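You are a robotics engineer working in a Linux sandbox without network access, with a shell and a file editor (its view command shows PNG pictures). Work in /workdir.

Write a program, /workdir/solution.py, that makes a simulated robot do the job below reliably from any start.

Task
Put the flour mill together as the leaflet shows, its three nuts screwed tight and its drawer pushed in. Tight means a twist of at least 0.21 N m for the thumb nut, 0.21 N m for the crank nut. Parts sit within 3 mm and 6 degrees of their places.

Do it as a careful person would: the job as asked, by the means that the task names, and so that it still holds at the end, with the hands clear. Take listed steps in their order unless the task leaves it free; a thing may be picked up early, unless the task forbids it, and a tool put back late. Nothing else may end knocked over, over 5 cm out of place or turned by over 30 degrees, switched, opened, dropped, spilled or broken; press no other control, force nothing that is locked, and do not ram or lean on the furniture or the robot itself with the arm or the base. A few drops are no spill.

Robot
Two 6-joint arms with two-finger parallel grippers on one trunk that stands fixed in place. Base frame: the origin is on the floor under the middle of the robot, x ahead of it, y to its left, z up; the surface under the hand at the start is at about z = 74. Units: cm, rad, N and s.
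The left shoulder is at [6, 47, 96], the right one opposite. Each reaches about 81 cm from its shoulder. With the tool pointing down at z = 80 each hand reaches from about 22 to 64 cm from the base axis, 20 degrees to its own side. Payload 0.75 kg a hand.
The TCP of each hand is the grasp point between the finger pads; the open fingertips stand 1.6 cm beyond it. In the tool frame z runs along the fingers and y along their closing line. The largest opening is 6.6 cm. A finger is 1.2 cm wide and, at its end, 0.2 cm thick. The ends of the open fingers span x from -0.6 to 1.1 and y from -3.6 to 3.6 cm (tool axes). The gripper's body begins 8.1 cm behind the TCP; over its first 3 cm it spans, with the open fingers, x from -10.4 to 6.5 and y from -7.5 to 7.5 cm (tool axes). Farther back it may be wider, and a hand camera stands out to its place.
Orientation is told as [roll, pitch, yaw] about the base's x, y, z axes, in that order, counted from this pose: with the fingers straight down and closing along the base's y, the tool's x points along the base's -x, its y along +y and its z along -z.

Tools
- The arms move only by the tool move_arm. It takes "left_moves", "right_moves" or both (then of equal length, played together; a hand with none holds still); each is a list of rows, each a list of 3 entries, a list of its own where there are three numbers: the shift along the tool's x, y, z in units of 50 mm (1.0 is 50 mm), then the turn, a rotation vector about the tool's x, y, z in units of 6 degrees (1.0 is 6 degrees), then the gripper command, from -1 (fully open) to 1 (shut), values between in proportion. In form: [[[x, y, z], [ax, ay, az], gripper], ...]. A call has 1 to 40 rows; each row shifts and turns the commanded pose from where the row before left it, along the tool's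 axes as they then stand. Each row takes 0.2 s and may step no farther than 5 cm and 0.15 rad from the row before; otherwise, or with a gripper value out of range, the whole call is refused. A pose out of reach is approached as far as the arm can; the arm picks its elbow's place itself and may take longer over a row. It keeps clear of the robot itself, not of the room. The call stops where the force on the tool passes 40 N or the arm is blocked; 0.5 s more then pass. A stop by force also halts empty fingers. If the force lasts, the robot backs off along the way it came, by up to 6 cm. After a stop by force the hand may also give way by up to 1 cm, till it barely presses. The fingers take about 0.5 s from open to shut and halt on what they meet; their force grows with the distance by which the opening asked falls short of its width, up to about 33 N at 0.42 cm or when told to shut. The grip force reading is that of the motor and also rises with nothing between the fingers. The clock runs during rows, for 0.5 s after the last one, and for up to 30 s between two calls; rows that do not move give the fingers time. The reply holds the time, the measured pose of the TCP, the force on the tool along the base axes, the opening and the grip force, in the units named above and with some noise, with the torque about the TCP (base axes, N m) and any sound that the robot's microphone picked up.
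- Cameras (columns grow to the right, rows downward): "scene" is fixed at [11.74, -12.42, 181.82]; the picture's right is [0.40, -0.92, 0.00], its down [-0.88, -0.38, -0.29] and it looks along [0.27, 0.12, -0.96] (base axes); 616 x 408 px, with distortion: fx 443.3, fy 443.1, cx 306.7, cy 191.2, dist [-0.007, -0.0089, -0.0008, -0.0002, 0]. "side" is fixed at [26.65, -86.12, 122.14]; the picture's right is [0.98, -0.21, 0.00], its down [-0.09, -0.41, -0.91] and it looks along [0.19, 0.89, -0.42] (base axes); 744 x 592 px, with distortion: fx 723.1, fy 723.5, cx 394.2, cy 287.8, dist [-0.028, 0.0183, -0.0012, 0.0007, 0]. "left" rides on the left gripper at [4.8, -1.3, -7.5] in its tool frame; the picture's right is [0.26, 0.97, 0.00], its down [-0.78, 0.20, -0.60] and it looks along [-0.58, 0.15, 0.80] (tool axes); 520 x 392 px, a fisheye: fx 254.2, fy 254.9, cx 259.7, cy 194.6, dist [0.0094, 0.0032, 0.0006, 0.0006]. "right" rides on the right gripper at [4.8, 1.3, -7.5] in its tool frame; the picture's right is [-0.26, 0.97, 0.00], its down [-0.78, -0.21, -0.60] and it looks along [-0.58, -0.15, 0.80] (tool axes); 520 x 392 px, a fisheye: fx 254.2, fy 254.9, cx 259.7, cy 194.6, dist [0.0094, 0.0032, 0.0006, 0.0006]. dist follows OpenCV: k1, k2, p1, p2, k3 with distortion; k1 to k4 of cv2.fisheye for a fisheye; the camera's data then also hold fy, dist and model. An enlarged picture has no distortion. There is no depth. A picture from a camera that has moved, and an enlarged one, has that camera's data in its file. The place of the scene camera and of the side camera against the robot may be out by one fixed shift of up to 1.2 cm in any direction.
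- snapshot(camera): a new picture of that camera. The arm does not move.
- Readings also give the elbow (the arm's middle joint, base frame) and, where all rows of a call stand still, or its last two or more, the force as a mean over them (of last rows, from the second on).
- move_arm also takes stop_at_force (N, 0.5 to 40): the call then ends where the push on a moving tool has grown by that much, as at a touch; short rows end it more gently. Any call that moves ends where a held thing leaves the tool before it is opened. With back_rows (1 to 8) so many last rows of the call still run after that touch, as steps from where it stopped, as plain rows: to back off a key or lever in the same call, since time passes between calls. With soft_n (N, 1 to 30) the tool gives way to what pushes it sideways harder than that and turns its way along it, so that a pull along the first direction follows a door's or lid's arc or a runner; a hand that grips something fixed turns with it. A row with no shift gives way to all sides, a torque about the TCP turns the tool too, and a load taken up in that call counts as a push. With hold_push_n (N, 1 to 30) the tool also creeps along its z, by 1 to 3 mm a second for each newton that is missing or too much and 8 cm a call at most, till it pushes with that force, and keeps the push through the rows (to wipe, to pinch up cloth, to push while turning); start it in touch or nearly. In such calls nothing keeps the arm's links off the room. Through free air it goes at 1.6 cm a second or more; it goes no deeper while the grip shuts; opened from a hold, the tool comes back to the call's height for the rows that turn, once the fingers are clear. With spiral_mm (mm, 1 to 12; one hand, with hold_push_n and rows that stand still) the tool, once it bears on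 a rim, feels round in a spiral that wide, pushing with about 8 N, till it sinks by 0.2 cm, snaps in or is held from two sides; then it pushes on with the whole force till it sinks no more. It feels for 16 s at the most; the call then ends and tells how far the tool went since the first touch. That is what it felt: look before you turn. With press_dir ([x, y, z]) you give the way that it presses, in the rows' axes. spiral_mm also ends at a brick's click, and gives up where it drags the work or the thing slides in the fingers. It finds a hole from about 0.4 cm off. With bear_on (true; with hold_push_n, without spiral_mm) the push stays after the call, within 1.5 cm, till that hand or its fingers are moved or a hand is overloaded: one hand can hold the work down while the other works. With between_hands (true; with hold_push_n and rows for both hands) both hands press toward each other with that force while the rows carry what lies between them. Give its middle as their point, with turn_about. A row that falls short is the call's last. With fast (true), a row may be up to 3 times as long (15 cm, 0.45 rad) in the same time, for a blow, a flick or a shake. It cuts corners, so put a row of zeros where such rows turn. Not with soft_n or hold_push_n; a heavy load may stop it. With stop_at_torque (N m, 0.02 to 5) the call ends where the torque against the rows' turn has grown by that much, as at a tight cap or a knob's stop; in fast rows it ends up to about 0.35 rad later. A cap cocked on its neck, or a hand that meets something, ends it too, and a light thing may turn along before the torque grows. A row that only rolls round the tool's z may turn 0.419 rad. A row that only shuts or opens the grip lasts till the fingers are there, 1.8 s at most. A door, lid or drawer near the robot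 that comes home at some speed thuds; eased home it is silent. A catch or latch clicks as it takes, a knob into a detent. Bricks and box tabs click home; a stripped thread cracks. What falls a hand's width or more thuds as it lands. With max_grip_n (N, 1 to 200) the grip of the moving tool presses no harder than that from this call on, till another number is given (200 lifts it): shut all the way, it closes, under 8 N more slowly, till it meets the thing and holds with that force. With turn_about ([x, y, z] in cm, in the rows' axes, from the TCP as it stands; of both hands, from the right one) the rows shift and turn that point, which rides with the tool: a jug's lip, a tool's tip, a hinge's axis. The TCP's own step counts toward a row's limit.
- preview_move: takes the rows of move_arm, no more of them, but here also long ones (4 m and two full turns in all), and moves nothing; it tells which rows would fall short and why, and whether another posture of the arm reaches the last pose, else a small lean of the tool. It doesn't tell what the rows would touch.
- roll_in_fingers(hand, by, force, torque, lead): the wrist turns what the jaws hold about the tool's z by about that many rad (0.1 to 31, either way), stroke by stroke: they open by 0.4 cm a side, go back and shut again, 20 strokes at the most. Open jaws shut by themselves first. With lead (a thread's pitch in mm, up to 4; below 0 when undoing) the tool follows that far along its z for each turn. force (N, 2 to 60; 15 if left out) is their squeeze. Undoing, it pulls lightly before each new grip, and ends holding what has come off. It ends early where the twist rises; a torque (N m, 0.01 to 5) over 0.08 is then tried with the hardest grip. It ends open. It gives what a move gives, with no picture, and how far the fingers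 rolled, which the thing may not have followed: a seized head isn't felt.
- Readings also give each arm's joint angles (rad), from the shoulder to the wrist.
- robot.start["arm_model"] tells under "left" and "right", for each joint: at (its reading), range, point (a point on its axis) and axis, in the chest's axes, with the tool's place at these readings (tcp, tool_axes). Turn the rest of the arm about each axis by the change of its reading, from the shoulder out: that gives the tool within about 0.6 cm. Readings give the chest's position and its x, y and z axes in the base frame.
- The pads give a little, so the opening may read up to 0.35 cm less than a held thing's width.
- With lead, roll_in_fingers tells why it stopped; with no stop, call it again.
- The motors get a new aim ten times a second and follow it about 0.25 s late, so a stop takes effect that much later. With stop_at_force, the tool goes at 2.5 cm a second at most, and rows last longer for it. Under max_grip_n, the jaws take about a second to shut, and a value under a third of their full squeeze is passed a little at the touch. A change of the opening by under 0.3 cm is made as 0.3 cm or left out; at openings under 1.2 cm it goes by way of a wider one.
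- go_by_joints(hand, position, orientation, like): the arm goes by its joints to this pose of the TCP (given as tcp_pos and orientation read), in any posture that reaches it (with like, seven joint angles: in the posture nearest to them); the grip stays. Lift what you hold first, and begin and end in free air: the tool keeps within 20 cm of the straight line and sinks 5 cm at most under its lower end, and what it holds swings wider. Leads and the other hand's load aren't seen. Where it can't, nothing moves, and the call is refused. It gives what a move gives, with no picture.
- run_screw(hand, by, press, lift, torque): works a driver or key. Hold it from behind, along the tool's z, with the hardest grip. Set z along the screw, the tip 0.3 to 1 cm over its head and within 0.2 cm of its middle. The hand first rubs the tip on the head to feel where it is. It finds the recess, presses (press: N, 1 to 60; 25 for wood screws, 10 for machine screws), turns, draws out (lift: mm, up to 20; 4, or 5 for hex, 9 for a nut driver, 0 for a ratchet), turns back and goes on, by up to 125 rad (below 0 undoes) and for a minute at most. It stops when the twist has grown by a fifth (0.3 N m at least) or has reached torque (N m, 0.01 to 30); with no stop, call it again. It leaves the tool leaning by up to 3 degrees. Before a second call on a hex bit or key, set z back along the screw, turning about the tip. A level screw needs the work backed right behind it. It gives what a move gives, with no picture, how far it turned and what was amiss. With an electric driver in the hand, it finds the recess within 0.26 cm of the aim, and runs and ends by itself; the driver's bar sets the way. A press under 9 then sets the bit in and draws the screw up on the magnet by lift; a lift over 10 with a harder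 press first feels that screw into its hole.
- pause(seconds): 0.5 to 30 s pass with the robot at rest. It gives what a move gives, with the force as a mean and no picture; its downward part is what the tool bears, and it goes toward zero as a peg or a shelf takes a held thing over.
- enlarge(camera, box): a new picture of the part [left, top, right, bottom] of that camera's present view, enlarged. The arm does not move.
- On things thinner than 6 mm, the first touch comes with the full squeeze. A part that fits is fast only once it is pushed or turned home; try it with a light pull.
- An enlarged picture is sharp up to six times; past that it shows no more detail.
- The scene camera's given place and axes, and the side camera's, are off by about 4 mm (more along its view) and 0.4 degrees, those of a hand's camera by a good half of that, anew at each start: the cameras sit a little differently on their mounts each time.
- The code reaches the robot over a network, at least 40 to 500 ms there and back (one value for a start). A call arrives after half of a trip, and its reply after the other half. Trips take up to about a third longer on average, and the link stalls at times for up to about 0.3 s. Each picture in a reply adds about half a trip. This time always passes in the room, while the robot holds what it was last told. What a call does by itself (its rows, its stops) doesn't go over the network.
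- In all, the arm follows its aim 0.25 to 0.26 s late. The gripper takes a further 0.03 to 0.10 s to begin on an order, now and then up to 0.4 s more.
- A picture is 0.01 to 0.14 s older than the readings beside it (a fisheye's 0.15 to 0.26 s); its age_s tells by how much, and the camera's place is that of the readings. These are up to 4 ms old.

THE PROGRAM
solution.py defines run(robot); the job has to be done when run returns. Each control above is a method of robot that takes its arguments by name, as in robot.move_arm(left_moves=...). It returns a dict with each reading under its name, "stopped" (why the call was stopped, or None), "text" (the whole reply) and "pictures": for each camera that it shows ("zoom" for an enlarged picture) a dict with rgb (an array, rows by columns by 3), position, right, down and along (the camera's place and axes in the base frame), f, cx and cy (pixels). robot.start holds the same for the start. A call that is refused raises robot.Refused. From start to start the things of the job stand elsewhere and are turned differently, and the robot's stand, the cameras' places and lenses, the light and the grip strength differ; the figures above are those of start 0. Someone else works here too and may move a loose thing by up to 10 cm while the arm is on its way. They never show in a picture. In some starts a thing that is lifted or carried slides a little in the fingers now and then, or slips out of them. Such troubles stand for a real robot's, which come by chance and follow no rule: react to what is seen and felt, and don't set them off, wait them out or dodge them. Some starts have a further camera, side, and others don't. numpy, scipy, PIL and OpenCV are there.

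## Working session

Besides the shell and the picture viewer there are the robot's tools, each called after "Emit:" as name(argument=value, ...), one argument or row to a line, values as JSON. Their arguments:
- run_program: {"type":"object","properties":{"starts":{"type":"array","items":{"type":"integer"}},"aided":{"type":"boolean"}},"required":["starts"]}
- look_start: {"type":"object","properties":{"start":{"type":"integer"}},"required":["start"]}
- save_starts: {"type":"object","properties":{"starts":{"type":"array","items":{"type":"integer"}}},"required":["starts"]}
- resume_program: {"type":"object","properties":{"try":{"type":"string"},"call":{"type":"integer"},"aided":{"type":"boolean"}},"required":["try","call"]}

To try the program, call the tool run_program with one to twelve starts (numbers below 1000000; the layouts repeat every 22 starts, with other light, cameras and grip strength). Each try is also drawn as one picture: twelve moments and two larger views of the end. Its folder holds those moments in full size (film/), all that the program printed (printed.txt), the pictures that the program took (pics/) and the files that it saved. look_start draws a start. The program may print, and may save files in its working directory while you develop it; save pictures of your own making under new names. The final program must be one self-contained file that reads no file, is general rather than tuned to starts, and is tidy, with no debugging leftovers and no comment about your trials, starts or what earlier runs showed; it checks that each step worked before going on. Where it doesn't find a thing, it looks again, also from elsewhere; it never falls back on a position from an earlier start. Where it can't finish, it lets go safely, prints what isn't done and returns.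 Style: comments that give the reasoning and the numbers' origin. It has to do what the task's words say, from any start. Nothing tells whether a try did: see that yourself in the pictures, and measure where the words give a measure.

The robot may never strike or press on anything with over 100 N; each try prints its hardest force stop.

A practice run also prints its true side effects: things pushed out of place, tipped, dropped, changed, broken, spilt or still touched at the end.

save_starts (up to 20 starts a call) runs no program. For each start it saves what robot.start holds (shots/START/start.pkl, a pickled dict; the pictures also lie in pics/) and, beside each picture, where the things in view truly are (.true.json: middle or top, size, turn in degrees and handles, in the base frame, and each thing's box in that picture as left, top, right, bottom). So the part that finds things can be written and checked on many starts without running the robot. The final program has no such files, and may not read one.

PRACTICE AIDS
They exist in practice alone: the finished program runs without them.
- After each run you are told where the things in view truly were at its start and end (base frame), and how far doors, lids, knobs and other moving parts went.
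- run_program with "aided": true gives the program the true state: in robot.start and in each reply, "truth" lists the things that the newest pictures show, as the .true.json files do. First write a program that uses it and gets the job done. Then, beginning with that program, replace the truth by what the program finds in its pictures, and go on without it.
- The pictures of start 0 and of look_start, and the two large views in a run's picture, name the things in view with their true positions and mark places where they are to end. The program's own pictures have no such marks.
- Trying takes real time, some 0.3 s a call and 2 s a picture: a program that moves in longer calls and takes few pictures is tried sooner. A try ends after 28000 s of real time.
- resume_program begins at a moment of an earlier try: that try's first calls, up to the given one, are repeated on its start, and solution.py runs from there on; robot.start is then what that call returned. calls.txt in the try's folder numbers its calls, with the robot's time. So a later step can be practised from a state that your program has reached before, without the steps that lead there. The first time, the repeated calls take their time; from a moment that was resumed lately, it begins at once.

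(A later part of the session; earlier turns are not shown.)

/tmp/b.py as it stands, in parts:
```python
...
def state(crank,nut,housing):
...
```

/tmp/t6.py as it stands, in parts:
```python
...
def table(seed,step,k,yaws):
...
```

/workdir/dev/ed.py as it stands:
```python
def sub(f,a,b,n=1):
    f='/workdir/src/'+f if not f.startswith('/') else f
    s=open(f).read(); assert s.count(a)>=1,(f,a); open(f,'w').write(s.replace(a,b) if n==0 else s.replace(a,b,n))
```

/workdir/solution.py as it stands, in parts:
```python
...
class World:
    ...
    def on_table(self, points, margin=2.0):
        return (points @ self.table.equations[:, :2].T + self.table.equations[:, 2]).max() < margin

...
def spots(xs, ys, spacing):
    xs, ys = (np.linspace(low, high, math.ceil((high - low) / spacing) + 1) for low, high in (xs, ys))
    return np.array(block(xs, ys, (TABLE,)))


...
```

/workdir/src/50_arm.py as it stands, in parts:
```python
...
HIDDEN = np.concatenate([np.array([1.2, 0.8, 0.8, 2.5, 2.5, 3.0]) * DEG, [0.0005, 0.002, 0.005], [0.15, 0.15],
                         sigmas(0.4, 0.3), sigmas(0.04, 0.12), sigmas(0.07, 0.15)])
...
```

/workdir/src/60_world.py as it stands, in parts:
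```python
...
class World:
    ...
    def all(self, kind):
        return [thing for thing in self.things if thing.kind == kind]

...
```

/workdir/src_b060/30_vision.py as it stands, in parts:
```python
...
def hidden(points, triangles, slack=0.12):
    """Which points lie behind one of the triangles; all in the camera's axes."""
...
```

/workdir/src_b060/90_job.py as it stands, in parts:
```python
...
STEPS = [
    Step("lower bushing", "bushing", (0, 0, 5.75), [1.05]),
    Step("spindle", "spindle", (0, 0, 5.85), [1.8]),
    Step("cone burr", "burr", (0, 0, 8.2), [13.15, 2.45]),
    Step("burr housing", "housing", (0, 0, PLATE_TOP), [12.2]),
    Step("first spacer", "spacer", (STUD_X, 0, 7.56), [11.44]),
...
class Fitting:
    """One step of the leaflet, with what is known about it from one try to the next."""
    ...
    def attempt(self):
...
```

View /workdir/pics/m.png

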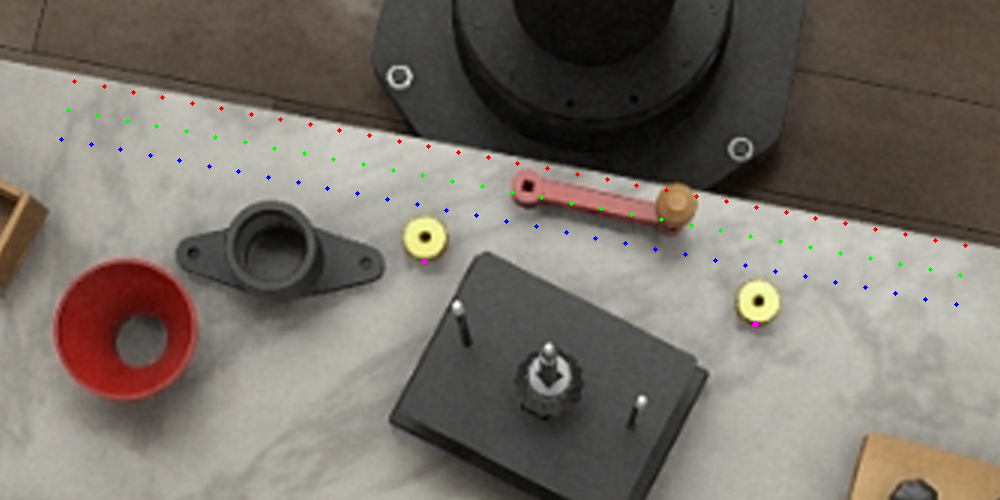

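```bash
cd /workdir; grep -n "def free_places" -A75 src/82_plan.py; cat /tmp/d.py
```

```text
42:def free_places(world, thing, near, keep_off=(), lying=False, tight=False):
43-    """Poses on the bare table with room for the fingers, the nearest to a spot first.
44-
45-    Tight ones are sought on a finer grid, and come a centimetre nearer to other things and to the table's edge.
46-    """
47-    step, room, overhang, reach = (1.5, 1.1, 3.0, 14) if tight else (3.0, 2.0, 2.0, np.inf)
48-    others = [apply(t.pose, t.cloud) for t in world.things if t.known and t is not thing] + list(keep_off)
49-    taken = cKDTree(np.concatenate([*others, world.fence])[:, :2])
50-    poses = attitudes(thing, (45 if lying else 22.5) * DEG, not lying, lying)
51-    spots = {spot: math.dist(spot, near[:2]) for spot in itertools.product(np.arange(28, 58, step), np.arange(-51, 43, step))}
52-    for spot in sorted((spot for spot in spots if spots[spot] < reach), key=spots.get):
53-        for T in (shifted(T, (*spot, TABLE)) for T in poses):
54-            points = apply(T, thing.cloud[::4])[:, :2]
55-            if world.on_table(points, overhang) and taken.query(points, distance_upper_bound=3)[0].min() > room:
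56-                yield T
57-
58-
59-def put_down(world, arm, place):
60-    """Set the held part on the table, feeling for it."""
61-    thing, way = arm.held, Way(world, arm, inverse(world.base.pose) @ place, pose(R=place[:3, :3].T), 0.5)
62-    travel(world, arm, way.hand_at(2.0))
63-    survey(world, arm)
64-    world.look(arm.side, thing, slips(arm))
65-    way.go(0.7)
66-    way.sink(-0.6, 0.3, 0.0)
67-    thing.fell = is_toppled(place) or lean_of(inverse(place) @ thing.pose) > 5 * DEG
68-    let_go(world, arm, None)
69-    turn = rot((0, 0, yaw_of(thing.pose @ inverse(place))))
70-    thing.reset(None, pose((*thing.pose[:2, 3], place[2, 3]), turn @ place[:3, :3]), np.zeros(6))
71-    thing.loosen(PUSHED[0])
72-    confirm(world, arm, thing)
73-
74-
75-def best_relay(world, thing, near, there=None, keep_off=(), lying=False, tight=False):
76-    """The best way to a free place near a spot, from which the part can go on with one of the options `there`.
77-
78-    Returns (the ease of the worse half, the first half's plan, the place), or None.
79-    """
80-    here, room, found = ways_to_take(world, thing), spaces(world, thing), []
81-
82-    def plan_via(place, end):
83-        return {arm: options(room[arm], thing, place, end[arm], LIFT) for arm in world.arms}
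84-
85-    places = free_places(world, thing, near, keep_off, lying, tight) if any(here.values()) else ()
86-    for place in itertools.islice(places, 48 if lying else None):     # there is no end of ways to lie
87-        second = best_plan(plan_via(place, there), there) if there else Plan(0.0, *[None] * 4)
88-        first = second and best_plan(here, plan_via(place, here))
89-        if first:
90-            found.append((first.ease + second.ease, min(first.ease, second.ease), first, place))
91-            if len(found) >= (8 if lying or max(choice[1] for choice in found) > -2 else 30):
92-                break
93-    return max(found, key=lambda choice: choice[0])[1:] if found else None
94-
95-
96-def relay(world, thing, found):
97-    """Carry out what best_relay has found; False if that is nothing."""
98-    if found:
99-        _, plan, place = found
100-        note('  aside', thing.kind, place[:2, 3], round(yaw_of(place) / DEG), round(lean_of(place) / DEG))
101-        take(world, thing, plan)
102-        put_down(world, plan.arm, spun(place, plan.there))
103-    return bool(found)
104-
105-
106-def disc(x, y, radius):
107-    return np.concatenate([at_height(circle(r, x, y), TABLE) for r in np.arange(1, radius, 2)])
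108-
109-
110-def neighbours(world, thing, points, within=np.inf):
111-    """The other loose parts, by their distance from some points."""
112-    tree = cKDTree(points)
113-    apart = {t: tree.query(apply(t.pose, t.cloud))[0].min() for t in world.loose() if t is not thing}
114-    return [t for t in sorted(apart, key=apart.get) if apart[t] < within]
115-
116-
117-def set_aside(world, thing, keep_off=(), depth=2):
import sys; sys.path.insert(0,'/tmp')
from b import *
for seed in map(int,sys.argv[1:]):
    w=state((38.8,5,90),(41.9,-4.6),(42.2,-18.4,100)); rng=np.random.default_rng(seed)
    if seed:
        for a in w.arms: a.hidden[:]=rng.normal(size=len(HIDDEN))*HIDDEN; a._pose=None
    f=Fitting(w,STEPS[3]); print('== seed',seed); t=time.time()
    try: f.attempt(); print('ok')
    except Trouble as e: print('FAIL',e)
    print('%.0fs'%(time.time()-t))
```

```bash
cd /workdir; diff -r src_b060 src; grep -n "def on_table" -A22 src/60_world.py
```

```text
diff -r src_b060/50_arm.py src/50_arm.py
120a121
>         self.reserve = 0.4                # the overload (N m) that a plan may ask of its shoulder
diff -r src_b060/70_paths.py src/70_paths.py
130a131,132
>     while len(path) > 2 and overload(arm.q, arm.held) and path[0][1] < arm.q[1]:
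>         arm.follow([path.pop(0)], free=False)     # an overloaded shoulder is slow, so the other joints wait for it
diff -r src_b060/75_parts.py src/75_parts.py
176c176
<                 if strain < 0.8:
---
>                 if strain < space.arm.reserve:
diff -r src_b060/80_hands.py src/80_hands.py
92c92,98
<     arm.follow(arm.line(shifted(arm.pose, lift), 0.6), free=False)
---
>     start = arm.pose
>     arm.follow(arm.line(shifted(start, lift), 0.6), free=False)
>     if overload(arm.q, thing) and (arm.pose - start)[2, 3] < 0.4 * lift[2] - 0.2:     # the shoulder has stalled
>         arm.reserve = max(overload(arm.q, thing) - 0.25, 0.01)
>         arm.follow(arm.line(start, 0.6), free=False)
>         let_go(world, arm, None)
>         raise Trouble(f"the {thing.kind} is too heavy to lift that far out")
diff -r src_b060/82_plan.py src/82_plan.py
42,43c42,47
< def free_places(world, thing, near, keep_off=(), lying=False):
<     """Poses on the bare table with room for the fingers, the nearest to a spot first."""
---
> def free_places(world, thing, near, keep_off=(), lying=False, tight=False):
>     """Poses on the bare table with room for the fingers, the nearest to a spot first.
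> 
>     Tight ones are sought on a finer grid, and come a centimetre nearer to other things and to the table's edge.
>     """
>     step, room, overhang, reach = (1.5, 1.1, 3.0, 14) if tight else (3.0, 2.0, 2.0, np.inf)
47,48c51,52
<     for spot in sorted(itertools.product(np.arange(28, 58, 3.0), np.arange(-51, 43, 3.0)),
<                        key=lambda spot: math.dist(spot, near[:2])):
---
>     spots = {spot: math.dist(spot, near[:2]) for spot in itertools.product(np.arange(28, 58, step), np.arange(-51, 43, step))}
>     for spot in sorted((spot for spot in spots if spots[spot] < reach), key=spots.get):
51c55
<             if world.on_table(points) and taken.query(points, distance_upper_bound=3)[0].min() > 2.0:
---
>             if world.on_table(points, overhang) and taken.query(points, distance_upper_bound=3)[0].min() > room:
71c75
< def best_relay(world, thing, near, there=None, keep_off=(), lying=False):
---
> def best_relay(world, thing, near, there=None, keep_off=(), lying=False, tight=False):
81c85
<     places = free_places(world, thing, near, keep_off, lying) if any(here.values()) else ()
---
>     places = free_places(world, thing, near, keep_off, lying, tight) if any(here.values()) else ()
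138a143,148
>     def straight(tight=False):
>         return relay(world, thing, best_relay(world, thing, MIDDLE, there, lying=lying, tight=tight))
> 
>     def tightly():           # between the mill and the table's edge there may be only just room
>         return not lying and straight(True)
> 
141a152,155
>     def clear():
>         return clear_middle(world, thing)
> 
>     remedies = (straight, clear, tightly, anywhere_else) if count % 3 else (straight, anywhere_else, clear, tightly)
143,145c157
<     if not (in_reach and (relay(world, thing, best_relay(world, thing, MIDDLE, there, lying=lying))
<                           or count % 3 and clear_middle(world, thing) or anywhere_else() or clear_middle(world, thing))
<             or make_room(world, thing)):
---
>     if not (in_reach and any(remedy() for remedy in remedies) or make_room(world, thing)):
133:    def on_table(self, points, margin=2.0):
134-        return (points @ self.table.equations[:, :2].T + self.table.equations[:, 2]).max() < margin
135-
136-    def other(self, arm):
137-        return self.arms[arm is self.arms[0]]
138-
139-    def shoot(self, name, points=None, border=0.0):
140-        """A new picture; given points in the room, an enlargement of where they are (None if out of view)."""
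141-        camera = self.cameras[name]
142-        lens = camera.lens
143-        for arm in self.arms:
144-            arm.settle()
145-        if points is None:
146-            data = self.robot.snapshot(camera=name)["pictures"][name]
147-        else:
148-            seen = apply(inverse(camera.pose), points)
149-            pixels = lens.project(seen)
150-            inside = (seen[:, 2] > 0) & lens.holds(pixels, 0)
151-            if inside.sum() < 5:
152-                return None
153-            pad = border * lens.f / np.linalg.norm(seen[inside], axis=1).min() + 2
154-            low, high = pixels[inside].min(0) - pad, pixels[inside].max(0) + pad
155-            half = np.maximum((high - low) / 2, lens.height / 12)   # sharp up to six times
```

```bash
cd /workdir; sed -n 100,136p src/60_world.py; grep -n "self.table\|\.table =" src/*.py; grep -n "front" src/*.py | head -20
```

```text
            super().__init__(belief, None, self.lens.told, sigmas((0.6, 0.6, 0.9), 0.45))


class World:
    def __init__(self, robot):
        self.robot, self.belief = robot, Belief()
        self.arms = [Arm(robot, self.belief, side) for side in ("left", "right")]
        self.cameras = {name: Camera(self.belief, name, data, next((a for a in self.arms if a.side == name), None))
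                        for name, data in robot.start["pictures"].items()}
        self.things, self.base = [], None
        self.table = None                 # the hull of all that has been seen to stand on it
        self.fence = np.zeros((0, 3))     # beyond it stand other people's things
        self.first_view = self.changes = None     # the scene camera's first picture, and what has changed in it

    def add(self, kind, mesh):
        self.things.append(Thing(self.belief, kind, mesh))
        return self.things[-1]

    def absorb(self, part):
        """A part that sits for good becomes a piece of the mill."""
        self.base.mesh = self.base.mesh.joined(part.mesh, part.local)
        self.base.cloud = np.concatenate([self.base.cloud, apply(part.local, part.cloud)])
        self.things.remove(part)

    def all(self, kind):
        return [thing for thing in self.things if thing.kind == kind]

    def loose(self):
        return [thing for thing in self.things if thing.parent is None and KINDS[thing.kind].holds]

    def missing(self):
        return [thing for thing in self.things if not thing.known]

    def on_table(self, points, margin=2.0):
        return (points @ self.table.equations[:, :2].T + self.table.equations[:, 2]).max() < margin

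    def other(self, arm):
src/60_world.py:110:        self.table = None                 # the hull of all that has been seen to stand on it
src/60_world.py:134:        return (points @ self.table.equations[:, :2].T + self.table.equations[:, 2]).max() < margin
src/81_find.py:359:    world.table = ConvexHull(np.concatenate([kit, [(front + 3.5, -25), (front + 3.5, 20)]]))
src/40_shapes.py:149:# The robot's stand has a shelf under the shoulders: its front edge and its top, measured in the cameras' pictures.
src/81_find.py:194:        if world.table is not None:      # a part may have been moved by 10 cm, but not over the front edge
src/81_find.py:290:def faces_front(world, picture):
src/81_find.py:291:    """From above the base's ends look alike; but its back is all wood, and its front has wood at the sides only.
src/81_find.py:330:    votes = [faces_front(world, world.close_up("scene", base)), 0.3 * base.pose[0, 1]]   # in doubt it faces the robot
src/81_find.py:331:    votes += [faces_front(world, orient(world, arm)) for arm in world.arms]
src/81_find.py:342:    """Find the table's front edge, and the other kit to the right of ours, which also stands on a wooden board."""
src/81_find.py:348:    front = first_run(rows, bare, 45)
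src/81_find.py:353:    note('  front', front, 'fence', round(rows[0], 1), first_run(rows, wood, None))
src/81_find.py:354:    fence_off(world, points, front, first_run(rows, wood, rows[0] - 4))
src/81_find.py:357:def fence_off(world, kit, front, edge):
src/81_find.py:359:    world.table = ConvexHull(np.concatenate([kit, [(front + 3.5, -25), (front + 3.5, 20)]]))
src/87_crank.py:123:    """Push the drawer home, with a fingertip on its front at either side of the knob."""
src/87_crank.py:141:        ready = shifted(home, min(0.0, (arm.pose - home)[:3, 3] @ inward) * inward - inward)     # 1 cm from its front
```

```bash
cd /workdir; cat src/85_nuts.py
```

```text
# ---------------------------------------------------------------------------
# Nuts. The hand cannot stand upright over the mill, which is too far away for
# that; so it stays tilted and swings about the thread's axis, stroke by stroke.
# ---------------------------------------------------------------------------

SWING_STEP = 7.5 * DEG
PITCH = 0.1          # of an M6 thread
Swing = collections.namedtuple("Swing", "merit hold first last")


def best_swing(world, arm, nut, without=(), also=()):
    """The best clockwise stroke, of 45 to 135 degrees, on a nut that sits on its thread; or None."""
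    space, n = Space(world, arm, (nut, *without), also), round(2 * math.pi / SWING_STEP)
    axis = world.base.pose @ flat(*nut.local[:3, 3])
    swings = []
    for hold in KINDS[nut.kind].holds:
        eases = [ease(space, [raised(spun(axis, k * SWING_STEP) @ hold.hand, by) for by in (0, -0.3)], hold.opening)
                 for k in range(n)]
        for first, length in itertools.product(range(n), range(6, 19)):
            run = [eases[(first - k) % n] for k in range(length + 1)]
            if None not in run:
                swings.append(Swing(2 * math.log(length) + 0.5 * (min(run) + np.mean(run)) - hold.toll,
                                    hold, first * SWING_STEP, (first - length) * SWING_STEP))
    return max(swings, key=lambda swing: swing.merit, default=None)


class Spanner:
    """A hand at work on a nut whose seat is a pose in the base's axes."""

    def __init__(self, world, arm, nut, seat, swing):
        self.world, self.arm, self.nut, self.seat, self.hold = world, arm, nut, seat, swing.hold
        # The twist is read about every 33 degrees, so that it is not always at the same spot of the nut's eight sides.
        self.marks = np.linspace(swing.first, swing.last, round((swing.first - swing.last) / (33 * DEG)) + 1)
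        self.angle = swing.first
        self.most = 0.0       # the greatest twist felt

    @property
    def height(self):
        return self.nut.local[2, 3] - self.seat[2, 3]

    def hand_at(self, angle, by=0.0):
        return self.world.base.pose @ flat(*self.seat[:2, 3], self.nut.local[2, 3] + by, angle) @ self.hold.hand

    def swing(self, goal, by=0.0):
        """Returns the moment about the vertical (N m) at the end. Briskly, because a grip that slips creeps."""
        angles = np.linspace(self.angle, goal, int(abs(goal - self.angle) / 0.13) + 2)[1:]
        self.angle = goal
        self.arm.follow([self.arm.need(self.hand_at(angle, by)) for angle in angles], self.arm.opening > 0)
        return self.arm.reply[self.arm.side + "_moment"][2]

    def look(self):
        """The mill creeps over the table under the side loads of the strokes, and the spindle leans in its bushings.

        Where a picture shows the nut poorly, the next grip tells whether it is there.
        """
        world, nut = self.world, self.nut
        world.base.loosen(sigmas((0.04, 0.04, 0), (0, 0, 0.3)))
        nut.loosen(sigmas((0, 0, 0.04), 0))
        world.belief.forget(nut.index[5:], [10 * DEG])
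        picture = world.close_up(self.arm.side, nut, border=2.0)
        world.see(picture, world.base, PUSHED)
        return world.see(picture, nut, (sigmas((0.01, 0.01, 0.3), 0.1), sigmas((0.12, 0.12, 0.1), (0.5, 0.5, 15))))

    def turn(self, mark):
        """With the nut gripped, go on to the mark; returns the moment there."""
        sunk = min(PITCH * (self.angle - mark) / (2 * math.pi), max(self.height, 0))
        self.nut.local = flat(*self.nut.local[:3, 3] - sunk * UP, mark)
        return self.swing(mark, -0.15)     # bearing down a little starts the thread

    def stroke(self, idle, near):
        """Grip and turn once. Near the seat, add up the signs that the nut is tight; 1 is enough.

        A moment is read to about 0.1 N m, so it takes one of 0.45, or two of 0.33, or three of 0.29.
        The crank nut needs twice as many, for its twist rises slowly against the soft arm that holds the crank.
        A nut that stands fast may also work its way out of the fingers.
        """
        arm, nut = self.arm, self.nut
        weight = 2 if nut.kind == "crank nut" else 4
        close_in(arm, self.hand_at(self.angle), 0.15)
        shut_on(arm, nut, self.hold.width)
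        for mark, bias in list(zip(self.marks[1:], idle))[0 if near else -1:]:
            try:
                moment = self.turn(mark) - bias
            except Trouble:
                if not near or arm.gap > 1.0:     # anything but the nut's slipping out
                    raise
                nut.tightness += 0.25
                return
            self.most = max(self.most, moment)
            nut.tightness += weight * max(0.0, moment - 0.2)
            note('   stroke', 'h %.2f gap %.2f twist %.2f tight %.2f' % (self.height, arm.gap, moment, nut.tightness))
            if nut.tightness >= 1:
                return


def screw_down(world, arm, nut, seat, swing):
    """Run the nut down and tighten it, till the fingers feel well over the 0.21 N m that are asked for."""
    spanner = Spanner(world, arm, nut, seat, swing)
    marks = spanner.marks
    arm.grip(swing.hold.opening)
    travel(world, arm, backed(spanner.hand_at(marks[0]), 3.0))
    survey(world, arm)
    if not (spanner.look() or spanner.look()):
        nut.known = False
        raise Trouble(f"the {nut.kind} is not seen on its thread")
    arm.follow(arm.line(spanner.hand_at(marks[0]), 0.6))
    # The joints' own friction shows in the moment; a stroke with open fingers tells how much of it.
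    idle = [spanner.swing(mark) for mark in marks[1:]]
    note('   swing', arm.side, marks / DEG, 'idle', np.array(idle))
    turned, start = 0.0, spanner.height
    for count in itertools.count():
        spanner.swing(marks[0])
        near = spanner.height < 0.15
        if near or count % 2 == 0:
            spanner.look()
        if turned > (start - max(spanner.height, 0)) / PITCH * 2 * math.pi + 6 * math.pi:
            raise Trouble(f"the {nut.kind} turns, but does not draw tight")
        turned += marks[0] - marks[-1]
        spanner.stroke(idle, near)
        if nut.tightness >= 1:
            break
        arm.grip(swing.hold.opening)
    withdraw(arm, swing.hold.opening)
    spanner.look()
    if spanner.height > 0.25:
        nut.tightness = 0.0
        raise Trouble(f"the {nut.kind} binds above its seat")
    print(f"A {nut.kind} is tight: it stood a twist of {spanner.most:.2f} N m.")


def tighten_thumb_nut(world, nut, seat):
    swings = [(best_swing(world, arm, nut, (world.other(arm),)), arm) for arm in world.arms]
    swing, arm = max(swings, key=lambda pair: pair[0].merit if pair[0] else -np.inf)
    if not swing:
        raise Trouble("no hand can turn the thumb nut")
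    park(world, world.other(arm))
    screw_down(world, arm, nut, seat, swing)
```

```bash
cd /workdir; cat /tmp/b.py; sed -n 336,365p src/81_find.py; grep -n "fence_off" -B3 -A3 dev/*.py | head -40
```

```text
import sys; sys.path.insert(0,'/workdir/dev')
import dry
from dry import *
def state(crank,nut,housing):
    seed=19; W['seed']=seed; r=Fake(pickle.load(open(f'/workdir/shots/{seed}/start.pkl','rb')))
    w=World(r); W['w']=w; find(w)
    for a in w.arms: a.follow([a.need(rest_pose(a))])
    def put(t,x,y,yaw): t.reset(None,flat(x,y,74,yaw*DEG)@pose(-t.mesh.middle*(1,1,0)),PUSHED[0])
    put(w.base,50.5,5.2,-107); put(w.all('housing')[0],*housing); put(w.all('hopper')[0],51.9,-21.3,97); put(w.all('crank')[0],*crank)
    n=min(w.all('thumb nut'),key=lambda t:t.pose[1,3]); put(n,*nut,0)
    for kind,z in (('bushing',5.75),('spindle',5.85),('burr',8.2)):
        t=w.all(kind)[0]; t.reset(w.base,flat(0,0,z,0),sigmas(.03,.3))
        if kind!='spindle': w.absorb(t)
    return w
if __name__=='__main__':
  for cfg in (((38,5,90),(41.9,-4.6),(43,-12.7,-160)),((49.3,20.5,157),(39.8,-24.2),(43,-12.7,-160))):
    w=state(*cfg); h=w.all('housing')[0]; f=Fitting(w,STEPS[3])
    there=both(w,h,*f.course,f.fold)
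    print({a.side:{k:(round(v[0],1),round(v[1]/DEG)) for k,v in o.items()} for a,o in there.items()})
    here=ways_to_take(w,h); print({a.side:{k:round(v[0],1) for k,v in o.items()} for a,o in here.items()})
    print('table x',w.fence[np.abs(w.fence[:,1])<5][:,0].min() if len(w.fence) else None)
    print('places',[(*T[:2,3],round(yaw_of(T)/DEG)) for T in itertools.islice(free_places(w,h,MIDDLE),30)])
    print('relay',best_relay(w,h,MIDDLE,there))
    explain(w,h,f.course[0],f.course[1],every=1)
def first_run(marks, flags, default):
    """The first mark from which on three flags are set."""
    return next((mark for k, mark in enumerate(marks) if sum(flags[k:k + 3]) == 3), default)


def mark_out(world):
    """Find the table's front edge, and the other kit to the right of ours, which also stands on a wooden board."""
    points = np.concatenate([apply(thing.pose, thing.cloud) for thing in world.things if thing.kind != "leaflet"])[:, :2]
    park(world, *world.arms)
    picture, rows = world.shoot("scene"), np.arange(22, 45, 0.5)
    white = table_colour(picture)
    bare = [(likeness(colours_at(picture, spots((x, x), (-25, 20), 0.5)), white, BARE) > 0.3).sum() > 50 for x in rows]
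    front = first_run(rows, bare, 45)
    picture, rows = survey(world, world.arms[1], 48)[0], points[:, 1].min() - np.arange(0.5, 25, 0.5)
    white = table_colour(picture)
    wood = [(likeness(colours_at(picture, spots((30, 66), (y, y), 0.5) + BOARD_TOP * UP), white, WOOD) > 0.15).sum() > 16
            for y in rows]
    note('  front', front, 'fence', round(rows[0], 1), first_run(rows, wood, None))
    fence_off(world, points, front, first_run(rows, wood, rows[0] - 4))


def fence_off(world, kit, front, edge):
    """What stands on the other board is up to 11 cm high, and begins 3 cm behind its edge."""
    world.table = ConvexHull(np.concatenate([kit, [(front + 3.5, -25), (front + 3.5, 20)]]))
    xs = np.arange(26, 70.0)
    world.fence = np.array(block(xs, edge - np.arange(3.0), TABLE + np.arange(3.0))
                           + block(xs, edge - np.array([2.5, 4, 6, 9]), TABLE + np.arange(12.0)))


def find_on_mill(world, thing):
dev/dry.py-31-        truth_find(w,tr)
dev/dry.py-32-        if os.environ.get('SHAKE'): shake(w,seed+1000*int(os.environ['SHAKE']))
dev/dry.py-33-        points=np.concatenate([apply(t.pose,t.cloud) for t in w.things if t.kind!='leaflet'])
dev/dry.py:34:        lib.fence_off(w,points[:,:2],w.base.pose[0,3]-(17 if seed==10 else 21),min(points[:,1].min()-1,[-59,-56,-65,-51,-51,-69,-65,-50,-54,-65,-71,-71,-56,-61,-62,-60,-70,-60,-56,-52,-59,-61][seed%22]))
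dev/dry.py-35-    for t in w.things: t.known=True
dev/dry.py-36-def shake(w,seed):
dev/dry.py-37-    rng=np.random.default_rng(seed)
```

```bash
cd /workdir; export OMP_NUM_THREADS=1
cat > /tmp/d2.py <<'E'
import sys; sys.path.insert(0,'/tmp')
from b import *
for seed in map(int,sys.argv[1:]):
    w=state((38.8,5,90),(41.9,-4.6),(42.2,-18.4,100)); rng=np.random.default_rng(seed)
    import dry
    P=w.table.points[:-2]; w.table=ConvexHull(np.concatenate([P,[(35+3.5,-25),(35+3.5,20)]]))
    print('hull min x',P[:,0].min(), 'housing extent', np.ptp(w.all('housing')[0].cloud,axis=0))
    if seed:
        for a in w.arms: a.hidden[:]=rng.normal(size=len(HIDDEN))*HIDDEN; a._pose=None
    f=Fitting(w,STEPS[3]); print('== seed',seed); t=time.time()
    try: f.attempt(); print('ok')
    except Trouble as e: print('FAIL',e)
    print('%.0fs'%(time.time()-t))
E
(timeout 200 python3 /tmp/d2.py 0 2 > /tmp/o1.txt 2>&1 &) ; timeout 200 python3 /tmp/d2.py 1 3 > /tmp/o2.txt 2>&1; sleep 5; cat /tmp/o1.txt /tmp/o2.txt | cut -c1-200
```

```text
hull min x 37.00430174963432 housing extent [13.5   5.81  4.6 ]
== seed 0
     aside housing [49. -9.] 0 0 (7s)
     take housing right (180,42 toll 0.0) -0.92 0 180 (0s)
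     aside crank [52. 18.] 135 0 (4s)
     take crank left (180,22 toll 0.3) -1.82 0 0 (0s)
     aside thumb nut [ 43. -18.] 0 0 (5s)
     take thumb nut right (0,35 toll 0.0) -0.89 0 300 (0s)
     aside housing [ 40. -27.] 90 0 (5s)
     take housing right (0,42 toll 0.0) -0.95 180 180 (0s)
     aside housing [38. -4.] 90 0 (21s)
     take housing right (30,42 toll 0.0) -0.77 0 0 (0s)
     take housing left (-90,42 toll 0.0) -2.1 0 180 (3s)
ok
47s
hull min x 37.00430174963432 housing extent [13.5   5.81  4.6 ]
== seed 2
     aside housing [ 52. -12.] 158 0 (7s)
     take housing right (0,42 toll 0.0) -1.0 180 180 (0s)
     aside crank [41. 23.] -23 0 (4s)
     take crank left (180,22 toll 0.3) -1.73 0 0 (0s)
     aside thumb nut [ 43. -15.] 0 0 (5s)
     take thumb nut right (0,35 toll 0.0) -0.61 105 300 (0s)
     aside housing [ 40. -24.] 90 0 (5s)
     take housing right (0,42 toll 0.0) -1.02 0 180 (0s)
     aside housing [38. -4.] 90 0 (23s)
     take housing right (30,42 toll 0.0) -0.76 0 0 (0s)
     take housing left (-90,42 toll 0.0) -2.37 0 180 (3s)
hull min x 37.00430174963432 housing extent [13.5   5.81  4.6 ]
== seed 1
     aside housing [ 52. -12.] 158 0 (7s)
     take housing right (0,42 toll 0.0) -1.0 180 180 (0s)
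     aside crank [52. 18.] 135 0 (4s)
     take crank left (180,12 toll 0.6) -1.96 0 0 (0s)
     aside thumb nut [ 43. -15.] 0 0 (5s)
     take thumb nut right (0,35 toll 0.0) -0.59 105 300 (0s)
     aside housing [ 40. -21.] 112 0 (5s)
     take housing right (0,42 toll 0.0) -0.95 0 180 (0s)
     aside housing [38. -6.] 90 0 (21s)
     take housing right (30,42 toll 0.0) -0.79 0 0 (0s)
     take housing left (90,42 toll 0.0) -2.29 180 0 (3s)
ok
44s
hull min x 37.00430174963432 housing extent [13.5   5.81  4.6 ]
== seed 3
     aside housing [ 52. -12.] 158 0 (7s)
     take housing right (0,42 toll 0.0) -0.99 180 180 (0s)
     aside crank [52. 18.] 135 0 (3s)
     take crank left (180,22 toll 0.3) -1.81 0 0 (0s)
     aside thumb nut [ 43. -15.] 0 0 (5s)
     take thumb nut right (0,35 toll 0.0) -0.59 105 300 (0s)
     aside housing [ 40. -21.] 112 0 (5s)
     take housing right (0,42 toll 0.0) -1.01 0 180 (0s)
     aside housing [38. -6.] 90 0 (21s)
     take housing right (-150,42 toll 0.0) -0.8 180 180 (0s)
     take housing left (-90,42 toll 0.0) -2.06 180 180 (3s)
ok
44s
```

```bash
cd /workdir/dev; export OMP_NUM_THREADS=1
python3 - <<'E'
from ed import sub
sub('82_plan.py','''    for spot in sorted((spot for spot in spots if spots[spot] < reach), key=spots.get):
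''','''    for spot in sorted((spot for spot in spots if spots[spot] < reach), key=spots.get):
        if not world.on_table(np.array([spot]), 1.0):     # the part's middle keeps well back from the edge in any case
            continue
''')
E
cd ..; (timeout 200 python3 /tmp/d2.py 1 > /tmp/o1.txt 2>&1 &) ; timeout 250 python3 dev/dry.py 19 2>&1 | tail -15 | cut -c1-200; cat /tmp/o1.txt | tail -6; python3 dev/build.py; python3 -c "import solution; print('import ok')"; wc solution.py; awk 'length>132' solution.py | wc -l
```

```text
      swing right [202. 167. 132.  97.] idle [0. 0. 0.] (1s)
A thumb nut is tight: it stood a twist of 0.50 N m.
   crank (0s)
     take crank left (0,36 toll 0.1) -2.3 0 90 (0s)
   crank nut (1s)
     take crank nut left (22,35 toll 0.0) -0.45 315 45 (0s)
      crank right 64 0 (7s)
      swing left [75. 37.  0.] idle [0. 0.] (1s)
A crank nut is tight: it stood a twist of 0.50 N m.
   drawer (0s)
     aside drawer [40.  9.] 158 0 (2s)
     take drawer right (-90,30 toll 0.1) -0.77 0 0 (0s)
     take drawer left (90,30 toll 0.1) -2.17 0 0 (5s)
The mill is put together.
clock 942
     take housing right (0,42 toll 0.0) -0.95 0 180 (0s)
     aside housing [38. -6.] 90 0 (21s)
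     take housing right (30,42 toll 0.0) -0.79 0 0 (0s)
     take housing left (90,42 toll 0.0) -2.29 180 0 (3s)
ok
43s
/workdir/solution.py 3229 lines
import ok
  3228  19554 153970 solution.py
0
```

```bash
cd /workdir; cp solution.py solution_b061.py; rm -rf src_b061; cp -r src src_b061; diff solution_b060.py solution.py; python3 -m pyflakes solution.py 2>&1 | head
```

```text
834a835
>         self.reserve = 0.4                # the overload (N m) that a plan may ask of its shoulder
1405a1407,1408
>     while len(path) > 2 and overload(arm.q, arm.held) and path[0][1] < arm.q[1]:
>         arm.follow([path.pop(0)], free=False)     # an overloaded shoulder is slow, so the other joints wait for it
1596c1599
<                 if strain < 0.8:
---
>                 if strain < space.arm.reserve:
1698c1701,1707
<     arm.follow(arm.line(shifted(arm.pose, lift), 0.6), free=False)
---
>     start = arm.pose
>     arm.follow(arm.line(shifted(start, lift), 0.6), free=False)
>     if overload(arm.q, thing) and (arm.pose - start)[2, 3] < 0.4 * lift[2] - 0.2:     # the shoulder has stalled
>         arm.reserve = max(overload(arm.q, thing) - 0.25, 0.01)
>         arm.follow(arm.line(start, 0.6), free=False)
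>         let_go(world, arm, None)
>         raise Trouble(f"the {thing.kind} is too heavy to lift that far out")
2317,2318c2326,2331
< def free_places(world, thing, near, keep_off=(), lying=False):
<     """Poses on the bare table with room for the fingers, the nearest to a spot first."""
---
> def free_places(world, thing, near, keep_off=(), lying=False, tight=False):
>     """Poses on the bare table with room for the fingers, the nearest to a spot first.
> 
>     Tight ones are sought on a finer grid, and come a centimetre nearer to other things and to the table's edge.
>     """
>     step, room, overhang, reach = (1.5, 1.1, 3.0, 14) if tight else (3.0, 2.0, 2.0, np.inf)
2322,2323c2335,2338
<     for spot in sorted(itertools.product(np.arange(28, 58, 3.0), np.arange(-51, 43, 3.0)),
<                        key=lambda spot: math.dist(spot, near[:2])):
---
>     spots = {spot: math.dist(spot, near[:2]) for spot in itertools.product(np.arange(28, 58, step), np.arange(-51, 43, step))}
>     for spot in sorted((spot for spot in spots if spots[spot] < reach), key=spots.get):
>         if not world.on_table(np.array([spot]), 1.0):     # the part's middle keeps well back from the edge in any case
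>             continue
2326c2341
<             if world.on_table(points) and taken.query(points, distance_upper_bound=3)[0].min() > 2.0:
---
>             if world.on_table(points, overhang) and taken.query(points, distance_upper_bound=3)[0].min() > room:
2346c2361
< def best_relay(world, thing, near, there=None, keep_off=(), lying=False):
---
> def best_relay(world, thing, near, there=None, keep_off=(), lying=False, tight=False):
2356c2371
<     places = free_places(world, thing, near, keep_off, lying) if any(here.values()) else ()
---
>     places = free_places(world, thing, near, keep_off, lying, tight) if any(here.values()) else ()
2412a2428,2433
>     def straight(tight=False):
>         return relay(world, thing, best_relay(world, thing, MIDDLE, there, lying=lying, tight=tight))
> 
>     def tightly():           # between the mill and the table's edge there may be only just room
>         return not lying and straight(True)
> 
2415a2437,2440
>     def clear():
>         return clear_middle(world, thing)
> 
>     remedies = (straight, clear, tightly, anywhere_else) if count % 3 else (straight, anywhere_else, clear, tightly)
2417,2419c2442
<     if not (in_reach and (relay(world, thing, best_relay(world, thing, MIDDLE, there, lying=lying))
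<                           or count % 3 and clear_middle(world, thing) or anywhere_else() or clear_middle(world, thing))
<             or make_room(world, thing)):
---
>     if not (in_reach and any(remedy() for remedy in remedies) or make_room(world, thing)):
python3.13: No module named pyflakes
```

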